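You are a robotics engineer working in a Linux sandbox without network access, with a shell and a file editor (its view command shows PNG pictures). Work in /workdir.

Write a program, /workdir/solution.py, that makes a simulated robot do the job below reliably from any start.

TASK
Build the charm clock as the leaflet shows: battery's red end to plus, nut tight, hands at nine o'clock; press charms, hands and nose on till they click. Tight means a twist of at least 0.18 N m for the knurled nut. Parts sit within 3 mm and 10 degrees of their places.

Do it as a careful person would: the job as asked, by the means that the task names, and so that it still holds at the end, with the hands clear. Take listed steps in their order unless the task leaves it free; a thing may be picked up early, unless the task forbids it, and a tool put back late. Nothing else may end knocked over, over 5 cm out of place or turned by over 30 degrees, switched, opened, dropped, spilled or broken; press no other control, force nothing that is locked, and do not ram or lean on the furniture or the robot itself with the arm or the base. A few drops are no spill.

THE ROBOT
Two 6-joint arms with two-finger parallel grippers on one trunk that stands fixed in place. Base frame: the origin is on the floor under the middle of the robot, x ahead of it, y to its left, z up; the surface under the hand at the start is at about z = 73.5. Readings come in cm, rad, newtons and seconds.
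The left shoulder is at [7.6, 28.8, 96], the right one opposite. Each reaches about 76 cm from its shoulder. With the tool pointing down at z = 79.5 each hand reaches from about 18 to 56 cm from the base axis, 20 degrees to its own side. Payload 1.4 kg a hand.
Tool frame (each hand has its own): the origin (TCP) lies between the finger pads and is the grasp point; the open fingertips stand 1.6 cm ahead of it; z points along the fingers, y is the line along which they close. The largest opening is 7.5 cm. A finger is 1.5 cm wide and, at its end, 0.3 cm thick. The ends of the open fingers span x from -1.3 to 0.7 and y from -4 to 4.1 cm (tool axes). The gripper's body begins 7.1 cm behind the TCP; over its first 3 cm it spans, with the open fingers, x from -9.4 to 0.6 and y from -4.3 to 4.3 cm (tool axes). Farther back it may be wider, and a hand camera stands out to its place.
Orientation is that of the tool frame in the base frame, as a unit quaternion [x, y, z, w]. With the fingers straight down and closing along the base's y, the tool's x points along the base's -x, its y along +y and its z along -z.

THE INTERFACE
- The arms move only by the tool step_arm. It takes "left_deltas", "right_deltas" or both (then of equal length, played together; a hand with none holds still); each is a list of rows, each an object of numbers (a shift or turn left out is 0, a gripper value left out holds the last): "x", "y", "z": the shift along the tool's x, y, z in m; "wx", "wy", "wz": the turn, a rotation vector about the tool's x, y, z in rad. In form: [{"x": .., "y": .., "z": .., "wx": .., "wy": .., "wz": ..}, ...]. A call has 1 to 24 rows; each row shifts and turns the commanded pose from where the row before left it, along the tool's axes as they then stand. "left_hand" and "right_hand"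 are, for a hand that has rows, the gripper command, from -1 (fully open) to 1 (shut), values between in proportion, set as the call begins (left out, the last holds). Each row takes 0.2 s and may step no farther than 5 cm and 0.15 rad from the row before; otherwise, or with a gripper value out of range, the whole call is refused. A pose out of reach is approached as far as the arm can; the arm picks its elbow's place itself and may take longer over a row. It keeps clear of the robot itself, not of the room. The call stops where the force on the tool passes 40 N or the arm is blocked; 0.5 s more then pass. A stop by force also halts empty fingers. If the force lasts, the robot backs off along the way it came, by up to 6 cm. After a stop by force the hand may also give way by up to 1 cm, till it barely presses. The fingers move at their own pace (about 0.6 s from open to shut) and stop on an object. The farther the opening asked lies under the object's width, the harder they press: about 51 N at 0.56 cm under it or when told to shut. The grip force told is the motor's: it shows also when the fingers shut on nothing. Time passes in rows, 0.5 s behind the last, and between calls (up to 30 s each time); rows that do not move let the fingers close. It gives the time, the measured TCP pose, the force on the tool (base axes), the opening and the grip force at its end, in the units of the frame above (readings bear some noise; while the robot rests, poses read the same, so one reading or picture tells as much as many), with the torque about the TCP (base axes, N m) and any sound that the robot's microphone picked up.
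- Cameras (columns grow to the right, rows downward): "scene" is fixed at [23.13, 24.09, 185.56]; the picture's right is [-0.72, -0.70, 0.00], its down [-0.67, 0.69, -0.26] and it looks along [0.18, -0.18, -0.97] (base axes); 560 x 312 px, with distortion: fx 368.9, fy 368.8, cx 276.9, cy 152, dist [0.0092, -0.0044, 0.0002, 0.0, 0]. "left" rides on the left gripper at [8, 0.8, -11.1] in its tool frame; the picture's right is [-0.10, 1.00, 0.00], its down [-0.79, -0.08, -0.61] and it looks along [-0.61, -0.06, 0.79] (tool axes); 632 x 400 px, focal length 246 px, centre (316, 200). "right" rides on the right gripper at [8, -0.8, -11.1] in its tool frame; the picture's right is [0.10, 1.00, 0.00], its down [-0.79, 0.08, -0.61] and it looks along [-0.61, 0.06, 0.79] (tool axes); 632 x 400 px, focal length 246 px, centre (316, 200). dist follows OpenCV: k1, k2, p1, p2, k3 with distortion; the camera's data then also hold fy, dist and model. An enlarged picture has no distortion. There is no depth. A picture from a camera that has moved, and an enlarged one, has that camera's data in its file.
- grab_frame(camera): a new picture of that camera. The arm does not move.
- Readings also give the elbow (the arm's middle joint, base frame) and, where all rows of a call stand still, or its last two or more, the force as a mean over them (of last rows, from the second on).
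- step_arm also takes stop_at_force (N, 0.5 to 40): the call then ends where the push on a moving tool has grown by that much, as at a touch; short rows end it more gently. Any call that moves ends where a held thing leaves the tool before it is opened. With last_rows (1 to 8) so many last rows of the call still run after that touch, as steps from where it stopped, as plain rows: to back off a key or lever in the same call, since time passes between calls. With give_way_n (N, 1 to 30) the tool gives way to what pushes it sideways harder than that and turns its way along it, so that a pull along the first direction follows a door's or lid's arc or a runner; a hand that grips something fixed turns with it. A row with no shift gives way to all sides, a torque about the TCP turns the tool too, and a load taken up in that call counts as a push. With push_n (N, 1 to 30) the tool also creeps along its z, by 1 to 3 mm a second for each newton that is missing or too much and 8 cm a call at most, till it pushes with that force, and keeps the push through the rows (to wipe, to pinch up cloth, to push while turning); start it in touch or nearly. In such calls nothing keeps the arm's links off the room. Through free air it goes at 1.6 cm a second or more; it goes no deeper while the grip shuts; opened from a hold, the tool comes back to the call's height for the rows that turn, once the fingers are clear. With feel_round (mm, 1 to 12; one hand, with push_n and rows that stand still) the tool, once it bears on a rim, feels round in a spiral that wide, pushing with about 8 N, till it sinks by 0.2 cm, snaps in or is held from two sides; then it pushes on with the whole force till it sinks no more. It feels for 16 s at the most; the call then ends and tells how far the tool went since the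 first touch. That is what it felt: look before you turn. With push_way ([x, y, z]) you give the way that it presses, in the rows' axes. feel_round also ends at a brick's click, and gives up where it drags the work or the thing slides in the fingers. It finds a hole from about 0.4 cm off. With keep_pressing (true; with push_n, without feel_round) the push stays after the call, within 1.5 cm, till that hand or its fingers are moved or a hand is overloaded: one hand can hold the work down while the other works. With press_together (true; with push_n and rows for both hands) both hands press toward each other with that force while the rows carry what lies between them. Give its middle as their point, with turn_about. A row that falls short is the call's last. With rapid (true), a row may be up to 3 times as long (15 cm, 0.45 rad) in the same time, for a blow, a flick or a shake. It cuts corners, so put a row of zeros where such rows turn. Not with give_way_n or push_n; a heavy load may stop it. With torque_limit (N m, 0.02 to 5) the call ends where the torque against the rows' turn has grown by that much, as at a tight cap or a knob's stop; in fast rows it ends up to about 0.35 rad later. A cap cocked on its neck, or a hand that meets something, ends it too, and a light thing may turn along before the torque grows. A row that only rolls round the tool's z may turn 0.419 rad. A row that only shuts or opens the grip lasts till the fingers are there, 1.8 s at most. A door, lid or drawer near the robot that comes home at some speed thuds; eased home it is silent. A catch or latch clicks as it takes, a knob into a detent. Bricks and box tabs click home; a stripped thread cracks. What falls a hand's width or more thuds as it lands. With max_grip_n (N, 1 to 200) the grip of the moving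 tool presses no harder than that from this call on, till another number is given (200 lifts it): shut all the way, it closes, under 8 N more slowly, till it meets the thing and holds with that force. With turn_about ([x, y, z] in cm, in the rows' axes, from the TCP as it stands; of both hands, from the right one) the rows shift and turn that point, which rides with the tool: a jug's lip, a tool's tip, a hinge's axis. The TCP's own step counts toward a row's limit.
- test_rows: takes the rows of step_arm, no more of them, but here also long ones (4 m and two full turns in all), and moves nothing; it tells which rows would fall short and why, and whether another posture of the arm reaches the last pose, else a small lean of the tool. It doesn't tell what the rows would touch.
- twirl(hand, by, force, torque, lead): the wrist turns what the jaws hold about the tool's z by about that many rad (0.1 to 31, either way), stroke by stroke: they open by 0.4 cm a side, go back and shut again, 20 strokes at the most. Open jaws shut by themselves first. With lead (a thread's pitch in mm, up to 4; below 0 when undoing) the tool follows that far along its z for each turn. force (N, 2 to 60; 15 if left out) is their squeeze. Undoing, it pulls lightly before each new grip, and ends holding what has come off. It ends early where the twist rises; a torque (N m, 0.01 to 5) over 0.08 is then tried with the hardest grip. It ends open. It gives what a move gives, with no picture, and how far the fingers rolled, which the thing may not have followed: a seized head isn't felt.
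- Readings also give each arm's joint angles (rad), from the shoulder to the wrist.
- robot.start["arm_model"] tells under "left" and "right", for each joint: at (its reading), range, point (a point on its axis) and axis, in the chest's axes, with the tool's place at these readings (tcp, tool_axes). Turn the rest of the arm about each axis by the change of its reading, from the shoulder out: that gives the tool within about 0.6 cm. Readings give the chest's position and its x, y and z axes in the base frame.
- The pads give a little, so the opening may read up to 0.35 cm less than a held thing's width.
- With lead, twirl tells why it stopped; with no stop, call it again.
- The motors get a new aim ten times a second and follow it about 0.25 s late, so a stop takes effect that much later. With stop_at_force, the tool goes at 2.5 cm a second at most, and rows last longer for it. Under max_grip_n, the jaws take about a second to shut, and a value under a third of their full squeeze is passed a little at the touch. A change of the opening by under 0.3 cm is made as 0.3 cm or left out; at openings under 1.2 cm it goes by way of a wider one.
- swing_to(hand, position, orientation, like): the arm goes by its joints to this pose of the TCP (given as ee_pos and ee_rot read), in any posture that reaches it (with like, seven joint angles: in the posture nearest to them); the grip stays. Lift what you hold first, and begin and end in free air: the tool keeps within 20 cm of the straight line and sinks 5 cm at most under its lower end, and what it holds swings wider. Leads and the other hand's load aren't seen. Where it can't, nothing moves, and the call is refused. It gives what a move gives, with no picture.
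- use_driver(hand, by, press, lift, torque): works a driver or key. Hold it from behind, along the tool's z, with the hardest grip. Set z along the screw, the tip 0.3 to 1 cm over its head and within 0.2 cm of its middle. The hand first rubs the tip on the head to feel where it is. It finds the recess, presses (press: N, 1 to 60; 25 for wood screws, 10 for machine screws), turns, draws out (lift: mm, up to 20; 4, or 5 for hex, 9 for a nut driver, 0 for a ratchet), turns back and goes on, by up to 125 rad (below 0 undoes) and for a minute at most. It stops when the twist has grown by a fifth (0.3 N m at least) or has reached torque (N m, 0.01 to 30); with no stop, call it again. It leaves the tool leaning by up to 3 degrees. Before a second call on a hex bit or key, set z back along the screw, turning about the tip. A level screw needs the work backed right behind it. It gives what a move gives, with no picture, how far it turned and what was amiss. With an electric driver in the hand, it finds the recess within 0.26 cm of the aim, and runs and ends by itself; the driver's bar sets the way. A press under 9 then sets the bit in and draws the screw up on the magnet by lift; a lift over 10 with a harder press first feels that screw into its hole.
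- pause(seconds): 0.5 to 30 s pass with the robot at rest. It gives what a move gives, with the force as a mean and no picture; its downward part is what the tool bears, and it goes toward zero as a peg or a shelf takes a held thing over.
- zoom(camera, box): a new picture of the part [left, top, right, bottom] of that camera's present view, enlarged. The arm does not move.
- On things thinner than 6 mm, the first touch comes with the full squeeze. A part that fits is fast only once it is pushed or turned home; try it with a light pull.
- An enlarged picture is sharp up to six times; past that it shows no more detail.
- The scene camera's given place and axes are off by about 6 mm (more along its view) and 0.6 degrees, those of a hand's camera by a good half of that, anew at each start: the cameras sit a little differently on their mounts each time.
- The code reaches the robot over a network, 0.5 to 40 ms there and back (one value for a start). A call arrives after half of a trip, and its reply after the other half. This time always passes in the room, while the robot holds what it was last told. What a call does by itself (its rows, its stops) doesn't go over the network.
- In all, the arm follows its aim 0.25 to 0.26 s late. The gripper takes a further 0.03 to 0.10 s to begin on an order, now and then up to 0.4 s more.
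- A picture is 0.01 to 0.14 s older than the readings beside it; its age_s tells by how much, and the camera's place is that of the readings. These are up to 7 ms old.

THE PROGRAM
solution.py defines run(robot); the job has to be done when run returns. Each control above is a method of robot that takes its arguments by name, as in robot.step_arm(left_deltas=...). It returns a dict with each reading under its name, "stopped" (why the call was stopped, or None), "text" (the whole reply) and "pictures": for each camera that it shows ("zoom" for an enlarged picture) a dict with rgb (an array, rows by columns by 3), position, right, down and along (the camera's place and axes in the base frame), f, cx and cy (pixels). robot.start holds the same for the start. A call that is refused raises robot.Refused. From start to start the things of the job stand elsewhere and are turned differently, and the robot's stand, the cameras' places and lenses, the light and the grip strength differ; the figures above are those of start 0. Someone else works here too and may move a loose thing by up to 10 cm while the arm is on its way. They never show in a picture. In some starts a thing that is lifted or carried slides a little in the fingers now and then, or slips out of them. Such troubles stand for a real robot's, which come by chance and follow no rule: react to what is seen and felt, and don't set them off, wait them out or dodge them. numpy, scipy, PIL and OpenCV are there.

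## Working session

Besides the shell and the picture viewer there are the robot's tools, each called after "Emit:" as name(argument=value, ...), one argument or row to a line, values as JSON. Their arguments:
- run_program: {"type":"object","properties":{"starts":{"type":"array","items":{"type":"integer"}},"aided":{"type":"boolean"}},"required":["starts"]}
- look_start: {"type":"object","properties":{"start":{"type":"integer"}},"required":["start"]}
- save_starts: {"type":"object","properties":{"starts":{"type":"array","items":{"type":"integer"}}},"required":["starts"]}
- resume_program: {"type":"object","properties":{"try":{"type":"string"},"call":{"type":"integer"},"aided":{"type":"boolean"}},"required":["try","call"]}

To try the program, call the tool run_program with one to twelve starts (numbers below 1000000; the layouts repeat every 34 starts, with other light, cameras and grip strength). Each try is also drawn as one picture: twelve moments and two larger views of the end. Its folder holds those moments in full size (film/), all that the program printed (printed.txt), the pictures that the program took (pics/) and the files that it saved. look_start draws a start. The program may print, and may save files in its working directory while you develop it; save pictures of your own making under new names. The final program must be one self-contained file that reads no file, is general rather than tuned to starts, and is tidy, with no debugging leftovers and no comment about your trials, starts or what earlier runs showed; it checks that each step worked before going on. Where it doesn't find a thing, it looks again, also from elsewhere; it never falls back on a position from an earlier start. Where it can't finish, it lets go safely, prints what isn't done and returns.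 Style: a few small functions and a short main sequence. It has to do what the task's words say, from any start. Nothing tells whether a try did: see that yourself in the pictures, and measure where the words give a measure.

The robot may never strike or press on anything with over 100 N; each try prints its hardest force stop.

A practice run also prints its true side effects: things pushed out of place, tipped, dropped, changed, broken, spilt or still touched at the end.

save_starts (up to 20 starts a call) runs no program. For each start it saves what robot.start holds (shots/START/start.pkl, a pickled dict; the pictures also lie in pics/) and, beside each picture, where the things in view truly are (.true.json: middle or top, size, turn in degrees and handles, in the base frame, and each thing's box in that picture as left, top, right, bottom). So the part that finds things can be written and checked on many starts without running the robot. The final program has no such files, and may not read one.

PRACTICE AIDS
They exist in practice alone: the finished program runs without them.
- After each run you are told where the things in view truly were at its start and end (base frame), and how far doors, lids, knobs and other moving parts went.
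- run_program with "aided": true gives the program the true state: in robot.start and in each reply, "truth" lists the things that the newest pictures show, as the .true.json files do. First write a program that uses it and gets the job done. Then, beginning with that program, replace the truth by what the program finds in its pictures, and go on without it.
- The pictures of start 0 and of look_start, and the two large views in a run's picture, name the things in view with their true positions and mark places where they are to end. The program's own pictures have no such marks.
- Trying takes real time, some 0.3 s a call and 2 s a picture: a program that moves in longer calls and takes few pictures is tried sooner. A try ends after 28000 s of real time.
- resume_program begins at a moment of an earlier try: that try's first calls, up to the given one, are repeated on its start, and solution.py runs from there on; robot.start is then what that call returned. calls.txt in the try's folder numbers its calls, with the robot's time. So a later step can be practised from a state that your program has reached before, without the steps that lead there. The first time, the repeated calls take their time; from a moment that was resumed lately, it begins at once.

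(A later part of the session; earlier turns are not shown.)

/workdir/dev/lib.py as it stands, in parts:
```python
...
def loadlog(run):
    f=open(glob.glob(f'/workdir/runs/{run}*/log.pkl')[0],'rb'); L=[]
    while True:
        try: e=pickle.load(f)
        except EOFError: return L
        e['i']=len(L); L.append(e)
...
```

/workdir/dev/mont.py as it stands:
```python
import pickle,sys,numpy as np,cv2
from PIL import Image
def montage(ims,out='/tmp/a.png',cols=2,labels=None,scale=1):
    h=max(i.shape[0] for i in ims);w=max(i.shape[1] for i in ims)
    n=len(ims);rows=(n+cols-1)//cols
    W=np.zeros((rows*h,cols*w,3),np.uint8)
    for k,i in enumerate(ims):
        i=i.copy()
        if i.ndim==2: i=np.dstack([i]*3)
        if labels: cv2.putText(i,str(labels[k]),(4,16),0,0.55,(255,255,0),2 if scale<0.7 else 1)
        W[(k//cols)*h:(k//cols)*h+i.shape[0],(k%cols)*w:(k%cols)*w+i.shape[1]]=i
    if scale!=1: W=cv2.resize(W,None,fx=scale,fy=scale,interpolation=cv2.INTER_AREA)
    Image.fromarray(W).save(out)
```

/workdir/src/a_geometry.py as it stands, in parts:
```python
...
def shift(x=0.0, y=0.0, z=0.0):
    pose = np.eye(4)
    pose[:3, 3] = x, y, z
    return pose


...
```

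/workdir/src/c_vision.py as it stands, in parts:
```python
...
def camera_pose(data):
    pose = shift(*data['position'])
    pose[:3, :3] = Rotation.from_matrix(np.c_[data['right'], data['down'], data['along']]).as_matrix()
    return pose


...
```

```bash
cd /workdir; cat src/d_arm.py src/e_calibrate.py
```

```text
# ---------------------------------------------------------------- the arms

SHOULDERS = {'left': shift(6, 30, 96), 'right': shift(6, -30, 96)}
UPPER_ARM, FOREARM, FOREARM_BEND, WRIST = 26.4, np.hypot(24.5, 6), np.arctan2(6, 24.5), 7.4
FLANGE = turn(1, np.pi) @ shift(4.4, 0, 16.63)
LOWEST = np.array([-2.0, -1.5, FOREARM_BEND + 0.15, -1.5, -1.45, -2.0])
HIGHEST = np.array([2.0, 2.0, 2.9, 1.5, 1.45, 2.0])
FRICTION_LAG, LOADED_LAG = np.array([7, 4, 6, 6, 6.5, 6]) / 1000, np.array([0, 9, 0, 0, 0, 0]) / 1000
BACKLASH = np.array([2.7, 0, 0, 0, 1, 0.5]) / 1000
STIFFNESS = np.array([80, 80, 80, 10, 10, 10]) * 100
WIDE_OPEN, FINGERTIP, CRUISE, PAD = 7.5, 1.6, TABLE + 11, np.array([-0.05, 0, 1.25])


def forward(shoulder, joints):
    """The tool's pose(s) for six joint angles."""
    q = np.moveaxis(joints, -1, 0)
    return (shoulder @ turn(2, q[0]) @ shift(2) @ turn(1, q[1]) @ shift(z=UPPER_ARM) @ turn(1, q[2])
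            @ shift(-6, 0, 24.5) @ turn(1, q[3]) @ shift(z=WRIST) @ turn(1, -np.pi) @ turn(0, q[4]) @ turn(2, q[5]) @ FLANGE)


def inverse(shoulder, pose, least_bend=0.0):
    """The joint angles for the tool's pose(s). Where that is too far, the arm stretches toward it."""
    wrist = inv(shoulder) @ pose @ inv(FLANGE)
    swing = np.arctan2(wrist[..., 1, 3], wrist[..., 0, 3])
    m = turn(2, -swing) @ wrist
    dip = np.pi + np.arctan2(m[..., 0, 2], m[..., 2, 2])
    out, up = m[..., 0, 3] - 2 - WRIST * np.sin(dip), m[..., 2, 3] - WRIST * np.cos(dip)
    cosine = (out ** 2 + up ** 2 - UPPER_ARM ** 2 - FOREARM ** 2) / (2 * UPPER_ARM * FOREARM)
    bend = np.arccos(np.clip(cosine, -1, np.cos(least_bend)))
    lift = np.arctan2(out, up) - np.arctan2(FOREARM * np.sin(bend), UPPER_ARM + FOREARM * np.cos(bend))
    return np.stack([swing, lift, bend + FOREARM_BEND, dip - lift - bend - FOREARM_BEND,
                     np.arcsin(np.clip(-m[..., 1, 2], -1, 1)), np.arctan2(m[..., 1, 0], m[..., 1, 1])], -1)


def pointing(heading, pitch):
    """The tool's turn: fingers down, leaning forward by pitch, the camera looking along heading."""
    return turn(2, heading) @ turn(1, np.pi - np.asarray(pitch))


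def hand_points(opening):
    """Points on the fingers, the gripper's body and its camera, in the tool frame."""
    points = [block(7.2, 10.2, -2.2, 2.2, -12.4), block(7.2, 8.7, -2.2, 2.2, -10.2), block(-9.4, 1, -5, 5, -7.1)]
    for z in (1.6, 1.4, 1.0, 0.5, 0, -1, -2, -3, -4, -5.2):
        back, front, thick = (np.interp(-z, -FINGER[:, 0], column) for column in FINGER.T[1:])
        points += [[(x, side * (opening / 2 + y), z) for x in np.linspace(back, front, 5) for y in (0, thick) for side in (-1, 1)]]
    return np.vstack(points)


def as_rows(poses):
    steps = [untwist(inv(a) @ b) * [0.01, 0.01, 0.01, 1, 1, 1] for a, b in zip(poses, poses[1:])]
    return [dict(zip(('x', 'y', 'z', 'wx', 'wy', 'wz'), map(float, step))) for step in steps]


class Arm:
    """One arm with its camera. Its joints and poses are the true ones: the readings, corrected by the calibration."""

    def __init__(self, robot, side):
        self.robot, self.side, self.shoulder = robot, side, SHOULDERS[side]
        self.offsets, self.sag, self.reading = np.zeros(6), np.zeros(2), None
        self.lag = self.load = np.zeros(6)
        self.clicked = False
        self.note(robot.start)
        data = robot.start['pictures'][side]
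        self.given_lens = self.lens = inv(self.pose) @ camera_pose(data)
        self.focal, self.centre, self.size = data['f'], (data['cx'], data['cy']), np.array(data['rgb'].shape[1::-1])

    def note(self, reply):
        pose = shift(*reply[self.side + '_ee_pos'])
        pose[:3, :3] = Rotation.from_quat(reply[self.side + '_ee_rot']).as_matrix()
        motors = inverse(SHOULDERS[self.side], pose)
        self.reading = motors if self.reading is None else np.clip(self.reading, motors - BACKLASH, motors + BACKLASH)
        self.opening, self.torque, self.reply = reply[self.side + '_width'], reply[self.side + '_wrist_torque'][2], reply
        self.clicked |= any(sound in str(reply.get('heard')) for sound in ('snap', 'click'))

    def errors(self, joints):
        """What the true joint angles have more than the readings."""
        errors = np.zeros_like(joints) + self.offsets
        errors[..., 1] += self.sag[0] * (np.sin(joints[..., 1]) - 0.5)
        errors[..., 3] += self.sag[1] * np.sin(joints[..., 1:4].sum(-1))
        return errors

    @property
    def joints(self):
        return self.reading + self.errors(self.reading)

    @property
    def pose(self):
        return forward(self.shoulder, self.joints)

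    def margin(self, poses):
        """How far (rad) the joints stay from their limits at the pose(s); below 0 it is out of reach."""
        joints = inverse(self.shoulder, poses)
        reading = joints - self.errors(joints)
        return np.minimum(np.minimum(reading, joints) - LOWEST, HIGHEST - reading).min(-1)

    def send(self, rows, opening=None, **options):
        if opening is not None:
            options[self.side + '_hand'] = float(np.clip(1 - 2 * opening / WIDE_OPEN, -1, 1))
        self.note(self.robot.step_arm(**{self.side + '_deltas': rows}, **options))
        if self.reply['stopped'] or 'now the measured' in self.reply['text']:
            self.lag = self.load = np.zeros(6)
        log('step', self, rows=rows, options=options)  # DBG
        return self.reply['stopped']

    def give(self, joints, push):
        """How far the aims must lie past these angles for the soft joints to press the fingers straight down."""
        steps = forward(self.shoulder, joints + 1e-4 * np.eye(6)) - forward(self.shoulder, joints)
        return -push * (steps @ np.r_[PAD, 1])[:, 2] / 1e-4 / STIFFNESS

    def follow(self, path, push=None, stride=4.0, rest=1, least=1, **options):
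        """Goes through a list of joint angles. The last aim leads by as much as friction will hold each joint back.

        With push (N, 0 too) the hand expects to bear on something, and presses down with that force.
        """
        path = np.vstack([self.reading, np.clip(path - self.errors(np.array(path)), LOWEST, HIGHEST)])
        last = path[-1] - path[-2]
        way, far = np.sign(last), abs(last) > 0.015
        friction = FRICTION_LAG + LOADED_LAG * abs(np.sin(path[-1, 1]))
        slack = friction - self.lag * way
        loads = [self.load] + [self.give(joints, push or 0) for joints in path[1:]]
        aims = path + self.lag + loads
        aims[-1] += way * np.where(far, slack, np.maximum(slack, 0.001) * np.clip(abs(last) / 0.002, 0, 1) ** 2)
        rows = []
        for a, b in zip(aims, aims[1:]):
            poses = forward(self.shoulder, np.linspace(a, b, 9))
            length = sum(max(norm(six[:3]) / stride, norm(six[3:]) / 0.12) for six in map(untwist, inv(poses[:-1]) @ poses[1:]))
            rows += as_rows(forward(self.shoulder, np.linspace(a, b, max(int(length) + 1, least) + 1)))
        rows += [{'x': 0}] * rest
        for first in range(0, len(rows), 24):
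            if self.send(rows[first:first + 24], **options):
                return self.reply['stopped']
        self.load, self.lag = loads[-1], aims[-1] - loads[-1] - self.reading
        if push is None:
            self.lag = np.where(far, friction * way, np.clip(self.lag, -2.5 * friction, 2.5 * friction))
        return None

    def press(self, push):
        """Presses down with a force from where the hand is."""
        self.follow([self.joints], push, stride=0.8, rest=2)

    def line(self, pose):
        """Joint angles along the straight way from here to a pose."""
        start = self.pose
        way = untwist(inv(start) @ pose)
        count = int(max(norm(way[:3]) / 2, norm(way[3:]) / 0.1)) + 1
        return [inverse(self.shoulder, start @ twist(way * (k + 1) / count), 0.2) for k in range(count)]

    def move(self, pose, within=None, **options):
        """Goes straight to a pose, and corrects until the fingertips are within that distance of it."""
        for _ in range(6):
            if self.follow(self.line(pose), **options):
                raise Trouble(f'the {self.side} arm met something: {self.reply["stopped"]}')
            if within is None or norm((self.pose - pose) @ [0, 0, FINGERTIP, 1]) < within:
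                return

    def raised(self, joints, height):
        """The posture nearest to this one in which no part of the hand is below that height."""
        for _ in range(4):
            pose = forward(self.shoulder, joints)
            missing = height - carry(pose, hand_points(WIDE_OPEN))[:, 2].min()
            if missing > 0.05:
                joints = inverse(self.shoulder, shift(z=missing) @ pose, 0.35)
                joints = np.clip(joints - self.offsets, LOWEST, HIGHEST) + self.offsets
        return joints

    def travel(self, pose, **options):
        """Goes up, across above everything on the table, and down to a pose."""
        heights = np.linspace(TABLE, CRUISE, 4)[1:]
        start, goal = self.joints, inverse(self.shoulder, pose, 0.3)
        up, down = ([self.raised(joints, height) for height in heights] for joints in (start, goal))
        across = [self.raised(joints, CRUISE) for joints in np.linspace(up[-1], down[-1], 6)[1:-1]]
        path = [start] + up + across + down[::-1] + [goal]
        path = [b for a, b in zip(path, path[1:]) if norm(a - b) > 1e-3]
        if path and self.follow(path, **options):
            raise Trouble(f'the {self.side} arm met something: {self.reply["stopped"]}')

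    def park(self):
        outward = np.sign(self.shoulder[1, 3])
        pose = shift(20, 52 * outward, 98) @ pointing(outward, 0)
        if apart(self.pose, pose) > 3:
            self.travel(pose)

    def grip(self, opening, **options):
        self.send([{'x': 0}] * 3, opening, **options)

    def look(self, points=None, box=None):
        """A picture, enlarged to take in these points or that box."""
        camera = self.pose @ self.lens
        if points is not None:
            pixels = Picture(np.zeros((8, 8, 3)), self.focal, self.centre, camera).project(points)
            box = np.clip([pixels.min(0), pixels.max(0)], 0, self.size).ravel()
        if box is None:
            data = self.robot.grab_frame(camera=self.side)['pictures'][self.side]
        else:
            half = self.size / 2 * np.clip(np.max(np.subtract(box[2:], box[:2]) / self.size), 1 / 5, 0.99)
            middle = np.clip(np.add(box[2:], box[:2]) / 2, half, self.size - half)
            data = self.robot.zoom(camera=self.side, box=[*map(float, middle - half), *map(float, middle + half)])['pictures']['zoom']
        log('pic', self, data=data)  # DBG
        return Picture(data['rgb'], data['f'], (data['cx'], data['cy']), camera, moved(finger_model(self.opening), self.pose))


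# ---------------------------------------------------------------- calibration

def viewpoints(arm, place, count):
    """Well spread poses from which the hand camera sees a place clear of the fingers."""
    outward = np.arctan2(*(place - arm.shoulder[:3, 3])[1::-1])
    grid = np.meshgrid(outward + np.linspace(-1.5, 1.5, 11), np.linspace(-0.3, 0.6, 7), (-0.25, 0, 0.25), (24, 29))
    heading, pitch, roll, distance = (axis.ravel() for axis in grid)
    poses = pointing(heading, pitch) @ turn(0, roll)
    sight = carry(arm.lens, distance[:, None] * [0, -0.3, 0.95])
    poses[:, :3, 3] = place - (poses[:, :3, :3] @ sight[..., None])[..., 0]
    hand = carry(poses, hand_points(WIDE_OPEN))
    poses = poses[(arm.margin(poses) > 0.08) & (hand[..., 2].min(1) > CRUISE + 1) & (hand[..., 0].min(1) > 20)]
    joints, chosen = inverse(arm.shoulder, poses) * [1, 1, 1, 1.5, 1.5, 0.7], [arm.joints]
    for _ in range(min(count, len(poses))):
        index = norm(joints[:, None] - chosen, axis=2).min(1).argmax() if len(chosen) > 1 else norm(joints - joints.mean(0), axis=1).argmin()
        chosen.append(joints[index])
        yield poses[index]


def around(thing, margin):
    """Points that enclose a thing with a margin."""
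    points = points_of(thing.model)
    low, high = points.min(0), points.max(0)
    return carry(thing.pose, prism(oval(*(high - low)[:2] / 2 + margin, *(high + low)[:2] / 2), low[2], high[2]))


def find_large(picture, name, yaws=None):
    """The base or the dial in a picture whose camera pose may be some degrees off."""
    even, mat, view = against_mat(picture)
    fits = [identify(picture, even, view, name, place, 5, (3, 3, 3, 0.1, 0.1, 0.2), 1.2, yaws)
            for place, area, _ in blobs(picture, even, mat, view) if 120 < area < 900]
    log_text('large', name, [round(thing.share, 2) for thing in fits])  # DBG
    return max((thing for thing in fits if thing.share > 0.72), key=lambda thing: thing.score, default=None)


# What is calibrated, as usual value and spread: joint offsets, sag, the shoulder's mount, the camera's mount.
USUAL = np.r_[np.zeros(6), 0.009, 0.01, 0, 0, -0.5, 0, -0.01, np.zeros(6)]
SPREAD = np.r_[0.01, 0.015, 0.015, 0.07, 0.04, 0.04, 0.005, 0.005, 3, 3, 0.6, 0.008, 0.008, [0.3] * 3, [0.006] * 3]


def adjust(arm, sightings, base, first):
    """Fits an arm's errors to its sightings of the base and of its own fingers. The first arm also places the base."""
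    readings, bases, fingers = map(np.array, zip(*sightings))
    start, ahead = base.pose, np.array([0, 0.7, 1.3, 1.14, 0, 0])

    def misfit(values):
        own = USUAL + SPREAD * values[3:]
        arm.offsets, arm.sag, arm.lens = own[:6], own[6:8], twist(own[13:]) @ arm.given_lens
        arm.shoulder = SHOULDERS[arm.side] @ twist(np.r_[own[8:13], 0])
        base.pose = flat(*start[:2, 3] + values[:2] * first, TABLE, yaw_of(start) + values[2] * first)
        seen = inv(base.pose) @ forward(arm.shoulder, readings + arm.errors(readings)) @ arm.lens @ bases
        return np.r_[np.ravel(untwist(seen) / [0.07, 0.07, 0.06, 0.003, 0.003, 0.003]),
                     np.ravel(untwist(arm.lens @ fingers) / [0.08, 0.04, 0.08, 0.02, 0.02, 0.01]),
                     (forward(arm.shoulder, ahead + arm.errors(ahead)) - forward(SHOULDERS[arm.side], ahead))[:2, 3] / 0.8,
                     values[:3] / 10, values[3:]]

    fit = least_squares(misfit, np.zeros(3 + len(USUAL)))
    fit = least_squares(misfit, fit.x, loss='soft_l1', f_scale=2)
    misfit(fit.x)
    log_text('cal', len(sightings), np.sqrt(np.mean(fit.fun[:-24] ** 2)), base.pose[:2, 3], np.degrees(arm.offsets), fit.x[9:])  # DBG


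def calibrate(arm, base, first):
    """Calibrates an arm from several views of the base."""
    sightings = []
    for pose in viewpoints(arm, base.pose[:3, 3], 14):
        arm.travel(pose)
        arm.grip(WIDE_OPEN)
        tag('cal')  # DBG
        picture = arm.look(np.vstack([around(base, 1.5 if len(sightings) > 1 else 5), carry(arm.pose, block(0, 0, -4.5, 4.5, -1, 2))]))
        if len(sightings) > 1:
            seen = Thing('base', *refine(picture, base.model, base.pose, (1, 1, 1, 0.04, 0.04, 0.04), 1.2))
        else:
            seen = find_large(picture, 'base', yaw_of(base.pose) + np.array([-0.1, 0, 0.1]))
        fingers, share = refine(picture, finger_model(arm.opening), arm.pose, [0.3] * 3 + [0.006] * 3, 0.6, before=[])
        log_text('seen', seen and seen.share, share)  # DBG
        if seen and seen.share > 0.68 and share > 0.4:
            sightings.append((arm.reading, *inv(picture.camera) @ [seen.pose, fingers]))
            adjust(arm, sightings, base, first)
        if len(sightings) == 8:
            break
    if len(sightings) < 4:
        raise Trouble(f'the {arm.side} arm could not be calibrated')
```

```bash
cd /workdir; cat src/f_bench.py src/g_plan.py
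```

```text
# ---------------------------------------------------------------- what lies where

def lookouts(side):
    """Poses from which an arm's camera covers its half of the table, from ever more sides."""
    for y, heading in ((22, 0), (6, -0.5), (38, 0.5)):
        for x, z, pitch in ((42, 97, 0), (29, 98, -0.25), (52, 95, 0.3)):
            yield shift(x, y * side, z) @ pointing(heading * side, pitch)


class Bench:
    """The two arms, and what is known of the things on the table."""

    def __init__(self, robot):
        self.arms = [Arm(robot, 'left'), Arm(robot, 'right')]
        self.base, self.load, self.loose, self.fitted = None, None, [], []

    def use(self, arm):
        for other in self.arms:
            if other is not arm:
                other.park()

    def set_up(self):
        """Finds the base, calibrates both arms on it and looks the table over."""
        for arm, side in zip(self.arms, (1, -1)):
            self.use(arm)
            self.base = self.base or self.find_base(arm)
            calibrate(arm, self.base, side == 1)
            for pose in list(lookouts(side))[:3]:
                self.scan(arm, pose, [name for name in KINDS if name != 'base'])

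    def find_base(self, arm):
        for pose in lookouts(1):
            arm.travel(pose)
            tag('find')  # DBG
            base = find_large(arm.look(), 'base')
            if base:
                return base
        raise Trouble('the base is not to be seen')

    def scan(self, arm, pose, names):
        self.use(arm)
        arm.travel(pose, opening=WIDE_OPEN)
        tag('tile')  # DBG
        if 'dial' in names and not self.known('dial'):
            self.loose += filter(None, [find_large(arm.look(), 'dial')])
        width, height = arm.size / 2
        for left in (0, width / 2, width):
            self.notice(arm.look(box=[left, 0, left + width, height]), set(names) - {'dial'})

    def notice(self, picture, names):
        for thing in spot(picture, sorted(names)):
            rivals = [other for other in self.loose if thing.overlaps(other)]
            if all(thing.score > other.score for other in rivals):
                self.loose = [other for other in self.loose if other not in rivals] + [thing]

    def look_around(self, arm, place, name):
        """Looks for a thing that is not where it was: at once from here, then from above that place."""
        self.notice(arm.look(), [name])
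        for pose in list(viewpoints(arm, np.r_[place[:2], TABLE], 2)):
            arm.travel(pose, opening=WIDE_OPEN)
            tag('around')  # DBG
            if name == 'dial':
                self.loose += filter(None, [None if self.known(name) else find_large(arm.look(), name)])
            else:
                self.notice(arm.look(place + prism(oval(13), 0)), [name])

    def known(self, name):
        return sorted((thing for thing in self.loose if thing.name == name), key=lambda thing: -thing.score)

    def find(self, name):
        """The loose things of a name. If none is known, the arms search the table."""
        for poses in zip(lookouts(1), lookouts(-1)):
            for arm, pose in zip(self.arms[::-1], poses[::-1]):
                if not self.known(name) and arm.margin(pose) > 0:
                    self.scan(arm, pose, [name])
        if not self.known(name):
            raise Trouble(f'no {name} is to be seen')
        return self.known(name)

    def confirm(self, arm, thing):
        """Looks at a loose thing from close by and corrects its pose. Tells whether it is still there."""
        tag('hover')  # DBG
        large = thing.name == 'dial'
        picture = arm.look(around(thing, 2))
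        even, _, view = against_mat(picture)
        seen = identify(picture, even, view, thing.name, np.r_[thing.middle[:2], TABLE], 2, LYING, 0.6 if large else 0.25)
        log_text('hover', thing.name, seen.share, seen.likeness, (seen.middle - thing.middle), np.degrees(wrap(yaw_of(seen.pose) - yaw_of(thing.pose))), 'z', seen.pose[2, 3] - TABLE)  # DBG
        if seen.share < 0.55:
            return False
        thing.pose = min(seen.turns(), key=lambda pose: norm(pose[:3, :3] - thing.pose[:3, :3]))
        return True

    def clock(self):
        """A model of the clock as far as it is built. What may sit a little off its place is not traced."""
        names = [thing.name for thing in self.fitted]
        layers = [] if 'dial' in names else list(self.base.model)
        for thing in self.fitted[names.index('dial') if 'dial' in names else 0:]:
            layers += [layer._replace(traced=layer.traced and thing.name == 'dial') for layer in thing.layers]
        stacked = [points_of(thing.layers)[:, 2].max() for thing in self.fitted if not thing.pose[:2, 3].any()]
        return layers + (shaft_model(max(stacked)) if stacked else [])

    def locate(self, arm, before=(), reach=0.6):
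        """Corrects the clock's pose from where the hand is, as the base may slide. Tells whether it was seen."""
        tag('clock')  # DBG
        picture = arm.look(around(self.base, 1.5))
        prior = flat(*self.base.pose[:2, 3], TABLE, yaw_of(self.base.pose))
        pose, share = refine(picture, self.clock(), prior, (0.6, 0.6, 0.25, 0.01, 0.01, 0.06), reach,
                             before=[*before, *picture.fingers], start=self.base.pose)
        log_text('clock', share, untwist(inv(self.base.pose) @ pose) * [1, 1, 1, 57.3, 57.3, 57.3], 'z', pose[2, 3] - TABLE)  # DBG
        if share > 0.5:
            self.base.pose = pose
        return share > 0.5

    def find_clock(self, arm):
        """Looks for the clock from high above, wherever it may have got to."""
        mounted = any(thing.name == 'dial' for thing in self.fitted)
        self.use(arm)
        for pose in list(viewpoints(arm, self.base.pose[:3, 3], 4)):
            arm.travel(pose, opening=WIDE_OPEN)
            if self.locate(arm, reach=1.2):
                return
            seen = find_large(arm.look(), 'dial' if mounted else 'base')
            if seen:
                self.base.pose = flat(*seen.pose[:2, 3], TABLE, yaw_of(seen.pose))
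                if self.locate(arm, reach=1.5):
                    return
        raise Trouble('the clock is not to be seen')

    def relief(self, without, additions=()):
        lying = [layer for thing in self.loose if thing is not without for layer in thing.layers]
        return Relief(moved([*self.clock(), *additions], self.base.pose) + lying)


class Relief:
    """A map of how high things stand, the robot's own plate among them."""
    CELL, CORNER, SHAPE = 0.2, np.array([0, -80]), (450, 800)

    def __init__(self, layers):
        self.heights = np.full(self.SHAPE, TABLE, np.float32)
        pieces = [piece for layer in layers for piece in layer.pieces]
        for piece in sorted(pieces + [block(0, 17, -44, 44, 87)], key=lambda piece: piece[:, 2].max()):
            cv2.fillConvexPoly(self.heights, cv2.convexHull(np.array(self.cells(piece)[::-1]).T.copy()), float(piece[:, 2].max()))
        self.heights = cv2.dilate(self.heights, np.ones((3, 3), np.uint8))

    def cells(self, points):
        cells = np.clip(np.round((points[..., :2] - self.CORNER) / self.CELL), 0, np.subtract(self.SHAPE, 1))
        return tuple(np.moveaxis(cells.astype(np.int32), -1, 0))

    def clearance(self, points):
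        """How far the lowest of each set of points stays above what lies beneath it."""
        return (points[..., 2] - self.heights[self.cells(points)]).min(-1)

    def free_spots(self, radius):
        """Places on the mat, within easy reach, that have nothing standing within that radius."""
        room = ndimage.distance_transform_edt(self.heights <= TABLE) * self.CELL
        places = np.array([(x, y, TABLE) for x in range(24, 54, 2) for y in range(-36, 46, 2)])
        rooms, spots = room[self.cells(places)], []
        for index in np.argsort(-np.minimum(rooms, radius + 3) + 0.01 * norm(places[:, :2] - [32, 5], axis=1)):
            if rooms[index] > radius and all(norm(places[index] - spot) > 7 for spot in spots):
                spots.append(places[index])
        return spots[:12]


# ---------------------------------------------------------------- choosing a hold

# A hold: the tool's pose in the part's frame, the part's width between the jaws, and a cost.
Hold = namedtuple('Hold', 'tool width cost')
# A move: with which arm and hold to take a thing, where to bring it, and whether that is its place on the clock.
Move = namedtuple('Move', 'cost thing arm hold stop final')
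HOVER, DETOUR = 4.0, 1.0


def tool_on(grip, pitch):
    """The tool's pose in a part's frame for a grip."""
    tool = pointing(grip.heading, pitch)
    height = grip.tip - carry(tool, hand_points(0))[:, 2].min()
    return shift(*[grip.x, grip.y] - carry(tool, PAD)[:2], height) @ tool


def holds_on(name):
    return [Hold(tool_on(grip, pitch), grip.width, grip.cost + 3 * (pitch - 0.05) ** 2)
            for pitch in np.radians([*range(-30, 50, 6), 51, 54]) for grip in KINDS[name].grips]


def strain(arm, poses, holds, relief, gap):
    """For each pose of a part and each hold: how awkward that is for an arm; infinite where it cannot be done."""
    tools = np.reshape(poses, (-1, 1, 4, 4)) @ np.array([hold.tool for hold in holds])
    margin = np.minimum(arm.margin(tools), arm.margin(shift(z=HOVER) @ tools))
    result = np.where(margin > 0.03, 5 * np.maximum(0.25 - margin, 0), np.inf)
    for index, hold in enumerate(holds):
        able = np.flatnonzero(result[:, index] < np.inf)
        if len(able):
            tight, roomy = (relief.clearance(carry(tools[able, index], hand_points(hold.width + room))) > 0.1 for room in (gap, gap + 0.8))
            result[able, index] += np.where(tight, 0.5 * ~roomy, np.inf)
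    return result


def best_holds(arm, poses, holds, relief, gap):
    """The cheapest holds for a part in any of its equal poses: cost, hold and pose of each."""
    costs = strain(arm, poses, holds, relief, gap) + [hold.cost for hold in holds]
    return [(costs[:, index].min(), holds[index], poses[costs[:, index].argmin()])
            for index in np.argsort(costs.min(0)) if costs[:, index].min() < np.inf]


def route(bench, thing, goal, direct=True):
    """The cheapest next move toward the goal.

    Where no single hold suits both ends, the thing is first set down on a free spot, turned to suit the next hold.
    """
    relief, room, holds = bench.relief(thing), bench.relief(thing, FINISHED), holds_on(thing.name)
    exact = [hold for hold in holds if hold.cost < 3]
    picks = {arm: best_holds(arm, [thing.pose], holds, relief, 1.0) for arm in bench.arms}
    fits = {arm: best_holds(arm, Thing(thing.name, goal).turns(), exact, relief, 0.4) for arm in bench.arms}
    moves = [Move(cost + other, thing, arm, hold, pose, True) for arm in bench.arms for cost, hold, _ in picks[arm]
             for other, same, pose in fits[arm] if direct and same is hold]
    stops = [flat(*spot, yaw) for spot in room.free_spots(thing.radius + 1.5) for yaw in np.radians(np.arange(0, 360, 15))]
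    if stops and min((move.cost for move in moves), default=np.inf) > DETOUR:
        onward = np.full(len(stops), np.inf)
        for arm in bench.arms:
            if fits[arm]:
                costs, chosen, _ = zip(*fits[arm][:20])
                onward = np.minimum(onward, (strain(arm, stops, chosen, room, 1.0) + costs + [hold.cost for hold in chosen]).min(1))
        for arm in bench.arms:
            if picks[arm]:
                costs, chosen, _ = zip(*picks[arm][:30])
                total = 0.5 * (strain(arm, stops, chosen, relief, 1.0) + costs) + onward[:, None] + DETOUR
                total += 0.005 * np.array([[apart(stop, thing.pose)] for stop in stops])
                stop, index = np.unravel_index(total.argmin(), total.shape)
                moves.append(Move(total.min(), thing, arm, chosen[index], stops[stop], False))
    return min(moves, key=lambda move: move.cost, default=Move(np.inf, thing, *[None] * 4))


def hemmed_in(bench, thing):
    """Whether the finished clock would keep both hands from a thing."""
    relief, holds = bench.relief(thing, FINISHED), holds_on(thing.name)
    return not any(best_holds(arm, [thing.pose], holds, relief, 1.8) for arm in bench.arms)
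```

```bash
cd /workdir; cat src/h_handle.py src/i_fit.py; cat dev/dbg.py dev/lib.py dev/x12.py dev/show.py dev/show2.py
```

```text
# ---------------------------------------------------------------- picking up and putting down

class Load:
    """A thing between an arm's fingers, with its pose in the tool frame."""

    def __init__(self, arm, thing, grasp):
        self.arm, self.thing, self.grasp = arm, thing, grasp

    @property
    def pose(self):
        return self.arm.pose @ self.grasp

    @property
    def layers(self):
        return moved(self.thing.model, self.pose)

    @property
    def gone(self):
        return self.arm.opening < 0.6

    def tool_at(self, pose, above=0.0):
        return shift(z=above) @ pose @ inv(self.grasp)

    def height(self, pose):
        return self.pose[2, 3] - pose[2, 3]

    def check(self, behind=()):
        """Looks at how the thing sits in the fingers, where it may have turned or slid."""
        if self.gone:
            raise Trouble(f'the {self.thing.name} slipped out')
        tag('held')  # DBG
        prior, model = self.pose, self.thing.model
        picture = self.arm.look(around(Thing(self.thing.name, prior), 0.7))
        fits = [refine(picture, model, prior, (0.3, 0.3, 0.15, 0.015, 0.015, 0.15), 0.4, behind)]
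        if fits[0][1] < 0.55:
            fits += [refine(picture, model, prior @ turn(2, yaw), (0.4, 0.4, 0.25, 0.06, 0.06, 0.2), 0.6, behind) for yaw in (-0.3, 0, 0.3)]
        pose, share = max(fits, key=lambda fit: fit[1] + 0.1 * (fit is fits[0]))
        log_text('held', self.thing.name, [round(fit[1], 2) for fit in fits], untwist(inv(prior) @ pose) * [1, 1, 1, 57.3, 57.3, 57.3], self.arm.opening)  # DBG
        if share > 0.25:
            self.grasp = inv(self.arm.pose) @ pose
        return share > 0.25

    def let_go(self, gap):
        self.arm.grip(min(self.arm.opening + gap, WIDE_OPEN))
        self.arm.move(shift(z=HOVER) @ self.arm.pose)

    def put_down(self, stop):
        self.arm.travel(self.tool_at(stop, 1.2))
        self.check()
        self.arm.follow(self.arm.line(self.tool_at(stop, -0.15)), least=4)
        self.thing.pose = flat(*self.pose[:2, 3], TABLE, yaw_of(self.pose))
        log_text('put', self.pose[:3, 3] - stop[:3, 3], self.arm.reply[self.arm.side + '_contact_force'])  # DBG
        self.let_go(1.3)


def pick_up(bench, move):
    """Takes a thing off the table. Returns None if it has to be looked at again first."""
    thing, arm, hold = move.thing, move.arm, move.hold
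    bench.use(arm)
    arm.travel(shift(z=HOVER) @ thing.pose @ hold.tool, opening=min(hold.width + 2, WIDE_OPEN))
    before = thing.pose
    if not bench.confirm(arm, thing):
        bench.loose.remove(thing)
        bench.look_around(arm, before[:3, 3], thing.name)
        return None
    if norm(untwist(inv(before) @ thing.pose) * [1, 1, 1, 0, 0, 5]) > 1.5:
        return None
    arm.move(shift(z=1.0) @ thing.pose @ hold.tool, opening=min(hold.width + 1.3, WIDE_OPEN))
    arm.move(thing.pose @ hold.tool, within=0.15)
    grasp = inv(arm.pose) @ thing.pose
    load = Load(arm, thing, shift(y=inv(hold.tool)[1, 3] - grasp[1, 3]) @ grasp)
    arm.grip(0)
    log_text('gripped', arm.opening, hold.width, (inv(thing.pose @ hold.tool) @ arm.pose)[:3, 3])  # DBG
    if load.gone:
        load.let_go(hold.width + 1)
        return None
    bench.load = load
    arm.move(shift(z=HOVER) @ arm.pose)
    load.check()
    return load


def next_move(bench, things, goal, direct=True):
    move = min((route(bench, thing, goal, direct) for thing in things), key=lambda move: move.cost - move.thing.score)
    if move.cost == np.inf:
        raise Trouble(f'the {move.thing.name} is out of reach')
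    log_text('route', move.thing.name, move.thing.pose[:2, 3], move.cost, move.arm.side, 'final' if move.final else move.stop[:2, 3], 'pitch', np.degrees(np.arcsin(-move.hold.tool[2, 0])), 'width', move.hold.width)  # DBG
    return move


def fetch(bench, step):
    """Takes up a step's part in a hold that suits its place. Returns the load and that place, turned to suit."""
    for _ in range(10):
        move = next_move(bench, bench.find(step.name), bench.base.pose @ step.place)
        load = pick_up(bench, move)
        if load and move.final:
            return load, inv(bench.base.pose) @ move.stop
        if load:
            load.put_down(move.stop)
            bench.load = None
    raise Trouble(f'the {step.name} could not be taken up')


def bring_near(bench, step):
    """Moves the step's parts that would be out of reach behind the finished clock."""
    for _ in range(6):
        things = [thing for thing in bench.known(step.name) if hemmed_in(bench, thing)]
        if not things:
            return
        move = next_move(bench, things, bench.base.pose @ step.place, direct=False)
        load = pick_up(bench, move)
        if load:
            load.put_down(move.stop)
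            bench.load = None


def recover(bench):
    """After a mishap: sets down what is still held, or looks for what has slipped, and finds the clock anew."""
    load, bench.load = bench.load, None
    for arm in bench.arms:
        if arm.pose[2, 3] < CRUISE:
            arm.press(0)
            arm.follow(arm.line(shift(z=CRUISE + 2 - arm.pose[2, 3]) @ arm.pose), least=3)
    if load and load.gone:
        bench.loose.remove(load.thing)
        bench.look_around(load.arm, load.pose[:3, 3], load.thing.name)
    elif load:
        relief = bench.relief(load.thing, FINISHED)
        stops = [flat(*spot, yaw_of(load.pose) + yaw) for spot in relief.free_spots(load.thing.radius + 1.5) for yaw in (0, -0.8, 0.8)]
        choices = best_holds(load.arm, stops, [Hold(inv(load.grasp), load.arm.opening, 0)], relief, 1.0)
        load.put_down(choices[0][2] if choices else load.thing.pose)
    bench.find_clock(bench.arms[0])


# ---------------------------------------------------------------- fitting the parts

PRESSES, NUT_PUSH, TIGHT = (8, 16, 22), 7, 0.36


def lower(load, goal, step):
    """Lowers a load in short moves, each aimed anew, until it is down or blocked."""
    arm = load.arm
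    arm.move(load.tool_at(goal, step.entry + 0.4), least=4)
    report('near', load, goal)  # DBG
    for _ in range(16):
        height = load.height(goal)
        arm.follow(arm.line(load.tool_at(goal, max(height - 0.7, step.rest - 0.35))), 0, least=5)
        report('down', load, goal)  # DBG
        if load.gone or load.height(goal) < step.rest + 0.1 or load.height(goal) > height - 0.2:
            return


def seat(bench, load, place, step):
    """Brings a load down on its place and presses it home; lifts it and aims anew where it does not go in."""
    arm = load.arm
    arm.travel(load.tool_at(bench.base.pose @ place, step.entry + 1.5))
    for _ in range(8):
        if not bench.locate(arm, load.layers) and step.name != 'dial':
            raise Trouble('the clock has moved')
        load.check(moved(bench.clock(), bench.base.pose))
        goal, arm.clicked = bench.base.pose @ place, False
        lower(load, goal, step)
        arm.press(3)
        report('touch', load, goal)  # DBG
        tag('in'); arm.look(around(Thing(step.name, load.pose), 0.7))  # DBG
        height = load.height(goal)
        if height < step.rest + 0.5:
            for push in PRESSES if step.clicks else ():
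                if not arm.clicked:
                    arm.press(push)
                    report(f'press {push}', load, goal)  # DBG
            if arm.clicked or not step.clicks:
                return arm.press(0)
        arm.press(0)
        arm.move(load.tool_at(goal, max(step.entry, height) + 1.3), least=3)
    raise Trouble(f'the {step.name} does not go on')


def nut_strokes(bench):
    """The arm with the longest stroke round the shaft, and its tool's poses relative to the nut's seat."""
    axis, choices = bench.base.pose @ shift(z=DIAL_SEAT + MUZZLE_TOP), []
    for arm in bench.arms:
        outward = np.arctan2(*(axis - arm.shoulder)[1::-1, 3])
        for pitch in (0.1, 0.2):
            tools = np.array([tool_on(Grip(heading, 0, 0, 0, 0.3, 0), pitch) for heading in outward + np.arange(2, -2, -0.06)])
            able = arm.margin(shift(*axis[:3, 3]) @ tools) > 0.06
            runs, _ = ndimage.label(able)
            choices.append((arm, tools[able & (runs == np.bincount(runs[able], minlength=1).argmax())]))
    return max(choices, key=lambda choice: len(choice[1]) + 10 * (choice[0].pose[1, 3] < 35))


def screw(arm, tools):
    """Turns the gripped nut through these poses, leaning on it so that the clock stays put. Tells whether it is tight."""
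    slow, done = False, 0
    while done < len(tools) - 1 and arm.opening > 2:
        part = tools[done + 1:done + (2 if slow else 22)]
        stopped = arm.follow(list(inverse(arm.shoulder, part)), NUT_PUSH, rest=2 * slow, least=1 + 2 * slow,
                             **({} if slow else {'torque_limit': 0.12}))
        log_text('screw', slow, arm.torque, (arm.pose @ np.r_[PAD, 1] - tools[0] @ np.r_[PAD, 1])[:3], np.degrees(yaw_of(arm.pose @ turn(1, np.pi))), arm.opening, arm.reply[arm.side + '_contact_force'][2], stopped and stopped[:60])  # DBG
        if slow and arm.torque > TIGHT:
            return True
        slow = bool(stopped) or arm.torque > 0.13
        done = max(done + 1, norm(tools[:, :3, :3] - arm.pose[:3, :3], axis=(1, 2)).argmin())
    return False


def tighten(bench):
    """Screws the nut down stroke by stroke until the twist shows that it is tight."""
    arm, tools = nut_strokes(bench)
    bench.use(arm)
    for stroke in range(24):
        axis = shift(*carry(bench.base.pose, [0, 0, DIAL_SEAT + MUZZLE_TOP]))
        if stroke:
            back = norm(tools[:, :3, :3] - arm.pose[:3, :3], axis=(1, 2)).argmin()
            arm.follow(list(inverse(arm.shoulder, shift(z=1.2) @ axis @ tools[back::-1][::-2][::-1])))
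        else:
            arm.travel(shift(z=1.2) @ axis @ tools[0], opening=4.2)
        if not bench.locate(arm, reach=1.2):
            raise Trouble('the clock has moved')
        axis = shift(*carry(bench.base.pose, [0, 0, DIAL_SEAT + MUZZLE_TOP]))
        arm.move(axis @ tools[0], least=3)
        arm.grip(0)
        tight = False
        if abs(arm.opening - 2.45) < 0.25:
            level = shift(z=(arm.pose - axis @ tools[0])[2, 3])
            log_text('nut grip', arm.opening, (arm.pose - axis @ tools[0])[:3, 3])  # DBG
            arm.press(NUT_PUSH)
            tight = screw(arm, level @ axis @ tools)
            arm.press(0)
        arm.grip(4.2)
        if tight:
            return arm.move(shift(z=HOVER) @ arm.pose)
    raise Trouble('the nut does not get tight')


def fit(bench, step):
    """Does one step of the leaflet."""
    load, place = fetch(bench, step)
    seat(bench, load, place, step)
    bench.load = None
    bench.loose.remove(load.thing)
    bench.fitted.append(Thing(step.name, place))
    load.let_go(0.8)
    bench.locate(load.arm, reach=1.2)
    tag('after'); load.arm.look(around(Thing(step.name, bench.base.pose @ place), 1))  # DBG
    log_text('truth', [(t['centre'], t['foot_top_z'], t['yaw'], t['tilt']) for t in load.arm.robot.last.get('truth', []) if step.name in t['name'] and norm(t['centre'][:2] - (bench.base.pose @ place)[:2, 3]) < 4], (bench.base.pose @ place)[:3, 3], np.degrees(yaw_of(bench.base.pose @ place)))  # DBG


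def persist(bench, action, *arguments):
    """Does something, and after a mishap sorts things out and tries again."""
    for attempt in range(4):
        try:
            return action(bench, *arguments)
        except Trouble as trouble:
            log_text('TROUBLE', trouble)  # DBG
            if attempt == 3:
                raise
            recover(bench)


import pickle, sys, time, traceback
TAG = ['']
CALLS = [0]
def tag(t): TAG[0] = t
class Counted:
    def __init__(self, robot): self._r = robot; self.start = robot.start; self.Refused = robot.Refused; self.last = robot.start
    def __getattr__(self, name):
        f = getattr(self._r, name)
        def call(**kw):
            CALLS[0] += 1
            self.last = f(**kw)
            return self.last
        return call
def log(kind, arm, **kw):
    e = dict(kind=kind, call=CALLS[0], tag=TAG[0], side=arm.side, reading=arm.reading, offsets=arm.offsets, pose=arm.pose, lens=arm.lens, opening=arm.opening, truth=arm.robot.last.get('truth'), **kw)
    if kind == 'pic':
        d = dict(kw['data']); d['rgb'] = cv2.imencode('.png', d['rgb'][..., ::-1])[1]; e['data'] = d
    else:
        e['reply'] = {k: v for k, v in arm.reply.items() if k != 'pictures'}
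        extra = [l for l in arm.reply['text'].split('\n') if not l.startswith(('time', 'left_', 'right_', 'chest', 'stops so far', 'heard')) and 'joints allow' not in l]
        if any(l.strip() for l in extra): log_text('   >>', ' | '.join(l for l in extra if l.strip())[:400])
    with open('log.pkl', 'ab') as f: pickle.dump(e, f)
np.set_printoptions(precision=2, suppress=True, linewidth=170)
def log_text(*a):
    with open('text.txt', 'a') as f: print(f'[{CALLS[0]}]', *[round(float(x), 2) if isinstance(x, (float, np.floating)) else x for x in a], file=f)
def report(label, load, goal):
    arm = load.arm; log_text('  ', label, (untwist(inv(goal) @ load.pose) * [10, 10, 10, 57.3, 57.3, 57.3]).round(1), 'F', arm.reply[arm.side + '_contact_force'], arm.reply.get('heard') or '')
def freeze(x):
    if isinstance(x, Thing): return ('Thing', x.name, x.pose, x.share, x.likeness)
    if isinstance(x, list): return [freeze(y) for y in x]
    return x
def thaw(x):
    if isinstance(x, tuple) and len(x) == 5 and isinstance(x[0], str) and x[0] == 'Thing': return Thing(*x[1:])
    if isinstance(x, list): return [thaw(y) for y in x]
    return x
def snap(bench, label, **extra):
    arms = [{k: ({a: b for a, b in v.items() if a != 'pictures'} if k == 'reply' else v) for k, v in arm.__dict__.items() if k != 'robot'} for arm in bench.arms]
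    state = dict(call=CALLS[0], arms=arms, bench={k: freeze(v) for k, v in bench.__dict__.items() if k != 'arms'}, extra={k: freeze(v) for k, v in extra.items()})
    pickle.dump(state, open(f'state_{CALLS[0]}.pkl', 'wb')); log_text('SNAP', label)
def restore(robot, state):
    CALLS[0] = state['call']
    bench = Bench.__new__(Bench); bench.load = None; bench.__dict__.update({k: thaw(v) for k, v in state['bench'].items()}); bench.arms = []
    for d in state['arms']:
        arm = Arm.__new__(Arm); arm.load = np.zeros(6); arm.clicked = False; arm.torque = 0; arm.__dict__.update(d); arm.robot = robot; bench.arms.append(arm)
    for t in bench.fitted:
        if t.pose[2, 3] > 50: t.pose = [s.place for s in STEPS if s.name == t.name][0]
    return bench, {k: thaw(v) for k, v in state['extra'].items()}
def run(robot):
    robot = Counted(robot)
    try:
        if 'STATE' in globals():
            import base64
            bench, extra = restore(robot, pickle.loads(base64.b64decode(STATE)))
        else:
            bench, extra = Bench(robot), None
        main(bench, extra)
    except Exception:
        log_text(traceback.format_exc()); print(traceback.format_exc()[-600:])
import glob,pickle,json,sys,time
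src=''.join(open(f).read() for f in sorted(glob.glob('/workdir/src/[a-y]_*.py')))
exec(compile(src,'src','exec'))
from mont import montage
np.set_printoptions(precision=2,suppress=True,linewidth=170)
def mkpic(d,cam=None,fingers=()): return Picture(d['rgb'],d['f'],(d['cx'],d['cy']),camera_pose(d) if cam is None else cam,fingers)
def overlay(pic,things,im=None,extra=()):
    im=pic.rgb.copy() if im is None else im
    for t in things:
        L=t.layers if isinstance(t,Thing) else t
        P=outline_samples(pic,L,range(len(L)))[0]
        for u in pic.project(P).astype(int): im[u[1],u[0]]=(0,0,255)
        if isinstance(t,Thing):
            u=pic.project(t.pose[:3,3]).astype(int); cv2.putText(im,f'{t.name} {t.share:.2f}',(int(u[0])-20,int(u[1])-12),0,0.35,(255,255,0))
    return im
SMALL=[n for n in KINDS if n not in('base','dial')]
def loadlog(run):
    f=open(glob.glob(f'/workdir/runs/{run}*/log.pkl')[0],'rb'); L=[]
    while True:
        try: e=pickle.load(f)
        except EOFError: return L
        e['i']=len(L); L.append(e)
def rgbof(e): return np.ascontiguousarray(cv2.imdecode(e['data']['rgb'],1)[...,::-1])
def poseof(e,offsets=None): return e['pose'] if 'pose' in e else forward(SHOULDERS[e['side']],e['reading']+(e['offsets'] if offsets is None else offsets))
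def picof(e,offsets=None,lens=None):
    d=e['data']; P=poseof(e,offsets)
    return Picture(rgbof(e),d['f'],(d['cx'],d['cy']),P@(e['lens'] if lens is None else lens),moved(finger_model(e['opening']),P))
def pics(L,t=''): return [e for e in L if e['kind']=='pic' and e['tag'].startswith(t)]
def log(*a,**k): pass
def tag(t): pass
def log_text(*a): print(*[round(float(x), 2) if isinstance(x, (float, np.floating)) else x for x in a])
import re
NAMES={'bear face dial':'dial','clock battery':'battery','knurled nut':'nut','pink heart charm':'heart','gold star charm':'star','hour hand':'hour hand','minute hand':'minute hand'}
def truth_things(lst):
    out=[]
    for t in lst:
        n=NAMES.get(t['name'],t['name'].replace(' charm',''))
        if 'nose' in n: n='nose'
        if n not in KINDS: continue
        yaw=np.radians(t['yaw']+(90 if n=='hour hand' else 0)); P=points_of(KINDS[n].model); mid=(P.min(0)+P.max(0))/2
        out.append(Thing(n,flat(*t['centre'][:2],t['foot_top_z'][0],yaw)@shift(-mid[0],-mid[1],0),1))
    return out
def truth_of(k):
    T={}
    for f in glob.glob(f'/workdir/shots/{k%34}/pics/*.true.json'):
        for t in json.load(open(f))['things']: T[(t['name'],tuple(t['centre']))]=t
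    return truth_things(T.values())
def main(bench,extra):
    bench.locate(bench.arms[0])
    persist(bench,tighten); snap(bench,'tight')
    for step in STEPS[-3:]+[STEPS[7],STEPS[11]]:
        persist(bench,fit,step); snap(bench,step.name)
from lib import *
# show.py run out cols scale tagprefixes [from call] [to call]
run,cols,scale,tags=sys.argv[1],int(sys.argv[2]),float(sys.argv[3]),tuple(sys.argv[4].split(','))
lo=int(sys.argv[5]) if len(sys.argv)>5 else 0; hi=int(sys.argv[6]) if len(sys.argv)>6 else 1e9
ims=[]
for r in run.split(','):
  for e in loadlog(r):
    if e['kind']=='pic' and e['tag'].startswith(tags) and lo<=e['call']<=hi:
        im=cv2.resize(rgbof(e),None,fx=scale,fy=scale,interpolation=cv2.INTER_AREA); cv2.putText(im,f"{e['call']} {e['tag']}",(3,12),0,0.45,(255,255,0)); ims.append(im)
ims=[cv2.resize(im,ims[0].shape[1::-1]) for im in ims]
while len(ims)%cols: ims.append(ims[0]*0)
cv2.imwrite('/tmp/a.png',np.vstack([np.hstack(ims[i:i+cols]) for i in range(0,len(ims),cols)])[...,::-1]); print(len(ims))
from lib import *
# show2.py run cols scale call,call,...
run,cols,scale=sys.argv[1],int(sys.argv[2]),float(sys.argv[3]); calls=list(map(int,sys.argv[4].split(',')))
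P={e['call']:e for e in pics(loadlog(run))}; ims=[]
for c in calls:
    if c not in P: print('no',c); continue
    e=P[c]; im=cv2.resize(rgbof(e),(int(632*scale),int(400*scale)),interpolation=cv2.INTER_AREA); cv2.putText(im,f"{c} {e['tag']}",(3,12),0,0.45,(255,255,0)); ims.append(im)
while len(ims)%cols: ims.append(ims[0]*0)
cv2.imwrite('/tmp/a.png',np.vstack([np.hstack(ims[i:i+cols]) for i in range(0,len(ims),cols)])[...,::-1])
```

View /workdir/start0/pics/000_scene.png

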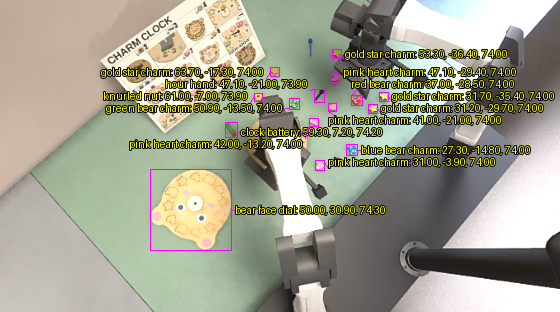

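```bash
cd /workdir/dev; cat > u1.py <<'E'
from lib import *
L=loadlog('027_start2'); last={}
D=[]
for e in L:
    if e['kind']=='step': last[e['side']]=e
    elif e['side'] in last:
        r=last[e['side']]['reply']; s=e['side']
        P=shift(*r[s+'_ee_pos']); P[:3,:3]=Rotation.from_quat(r[s+'_ee_rot']).as_matrix()
        rel=inv(P)@camera_pose(e['data'])
        D.append((e['call'],s,e['tag'],rel,e['data'].get('age_s')))
for s in ('left','right'):
    R=[d for d in D if d[1]==s]; med=np.median([d[3][:3,3] for d in R],0)
    dev=np.array([norm(d[3][:3,3]-med) for d in R]); print(s,med,np.percentile(dev,[50,75,90,100]))
    print([(d[0],d[2],round(x,2)) for d,x in zip(R,dev) if x>0.08])
print([k for k in L[-1]['data'].keys()] if L[-1]['kind']=='pic' else '')
E
python u1.py; sed -n '/^\[44[0-9]\]/p;/^\[45[0-2]\]/p' ../runs/027_start2/text.txt | cut -c1-170
```

```text
left [  8.09   0.79 -11.03] [0.04 0.08 0.1  0.12]
[(201, 'clock', np.float64(0.1)), (215, 'clock', np.float64(0.1)), (228, 'clock', np.float64(0.09)), (241, 'clock', np.float64(0.11)), (254, 'clock', np.float64(0.12)), (280, 'clock', np.float64(0.09)), (306, 'clock', np.float64(0.09)), (319, 'clock', np.float64(0.08)), (336, 'clock', np.float64(0.1)), (496, 'hover', np.float64(0.11)), (506, 'clock', np.float64(0.11)), (507, 'held', np.float64(0.11)), (511, 'in', np.float64(0.09)), (517, 'clock', np.float64(0.09)), (518, 'after', np.float64(0.1))]
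right [  8.09  -0.81 -11.04] [0.04 0.05 0.08 0.12]
[(361, 'held', np.float64(0.09)), (465, 'held', np.float64(0.09)), (522, 'hover', np.float64(0.12))]
['position', 'right', 'down', 'along', 'f', 'cx', 'cy', 'age_s', 'rgb']
[440]    down [ 0.1  0.4  4.4  0.2 -0.   0.2] F [0.3, 1.5, 0.4] 
[441]    down [-0.1  0.4  2.2  0.1  0.  -0.1] F [-1.0, -2.3, 3.2] 
[442]    down [-0.1  0.4  2.1  0.1  0.  -0.1] F [-1.7, -2.6, 3.3] 
[443]    touch [ 0.2  0.1  1.8  0.  -0.1 -0. ] F [-1.6, -0.8, 6.1] 
[445]    press 8 [ 0.7 -0.8  1.2 -0.1 -0.2  0. ] F [-0.4, -0.6, 11.6] 
[446]    press 16 [ 1.7 -1.9 -0.4 -0.3 -0.5  0.1] F [-1.2, -2.3, 20.1] snap
[450] clock 0.1 [ 0.09  0.05 -0.13  0.02  0.11 -0.42] z -0.14
[451] truth [([48.8, 5.0, 80.8], [80.3, 81.2], -90.0, 0)] [45.99  4.84 79.99] -90.49
[451] SNAP minute hand
[451] route nose [ 63.99 -14.11] 1.72 right [ 24. -12.] pitch 36.0 width 1.74
```

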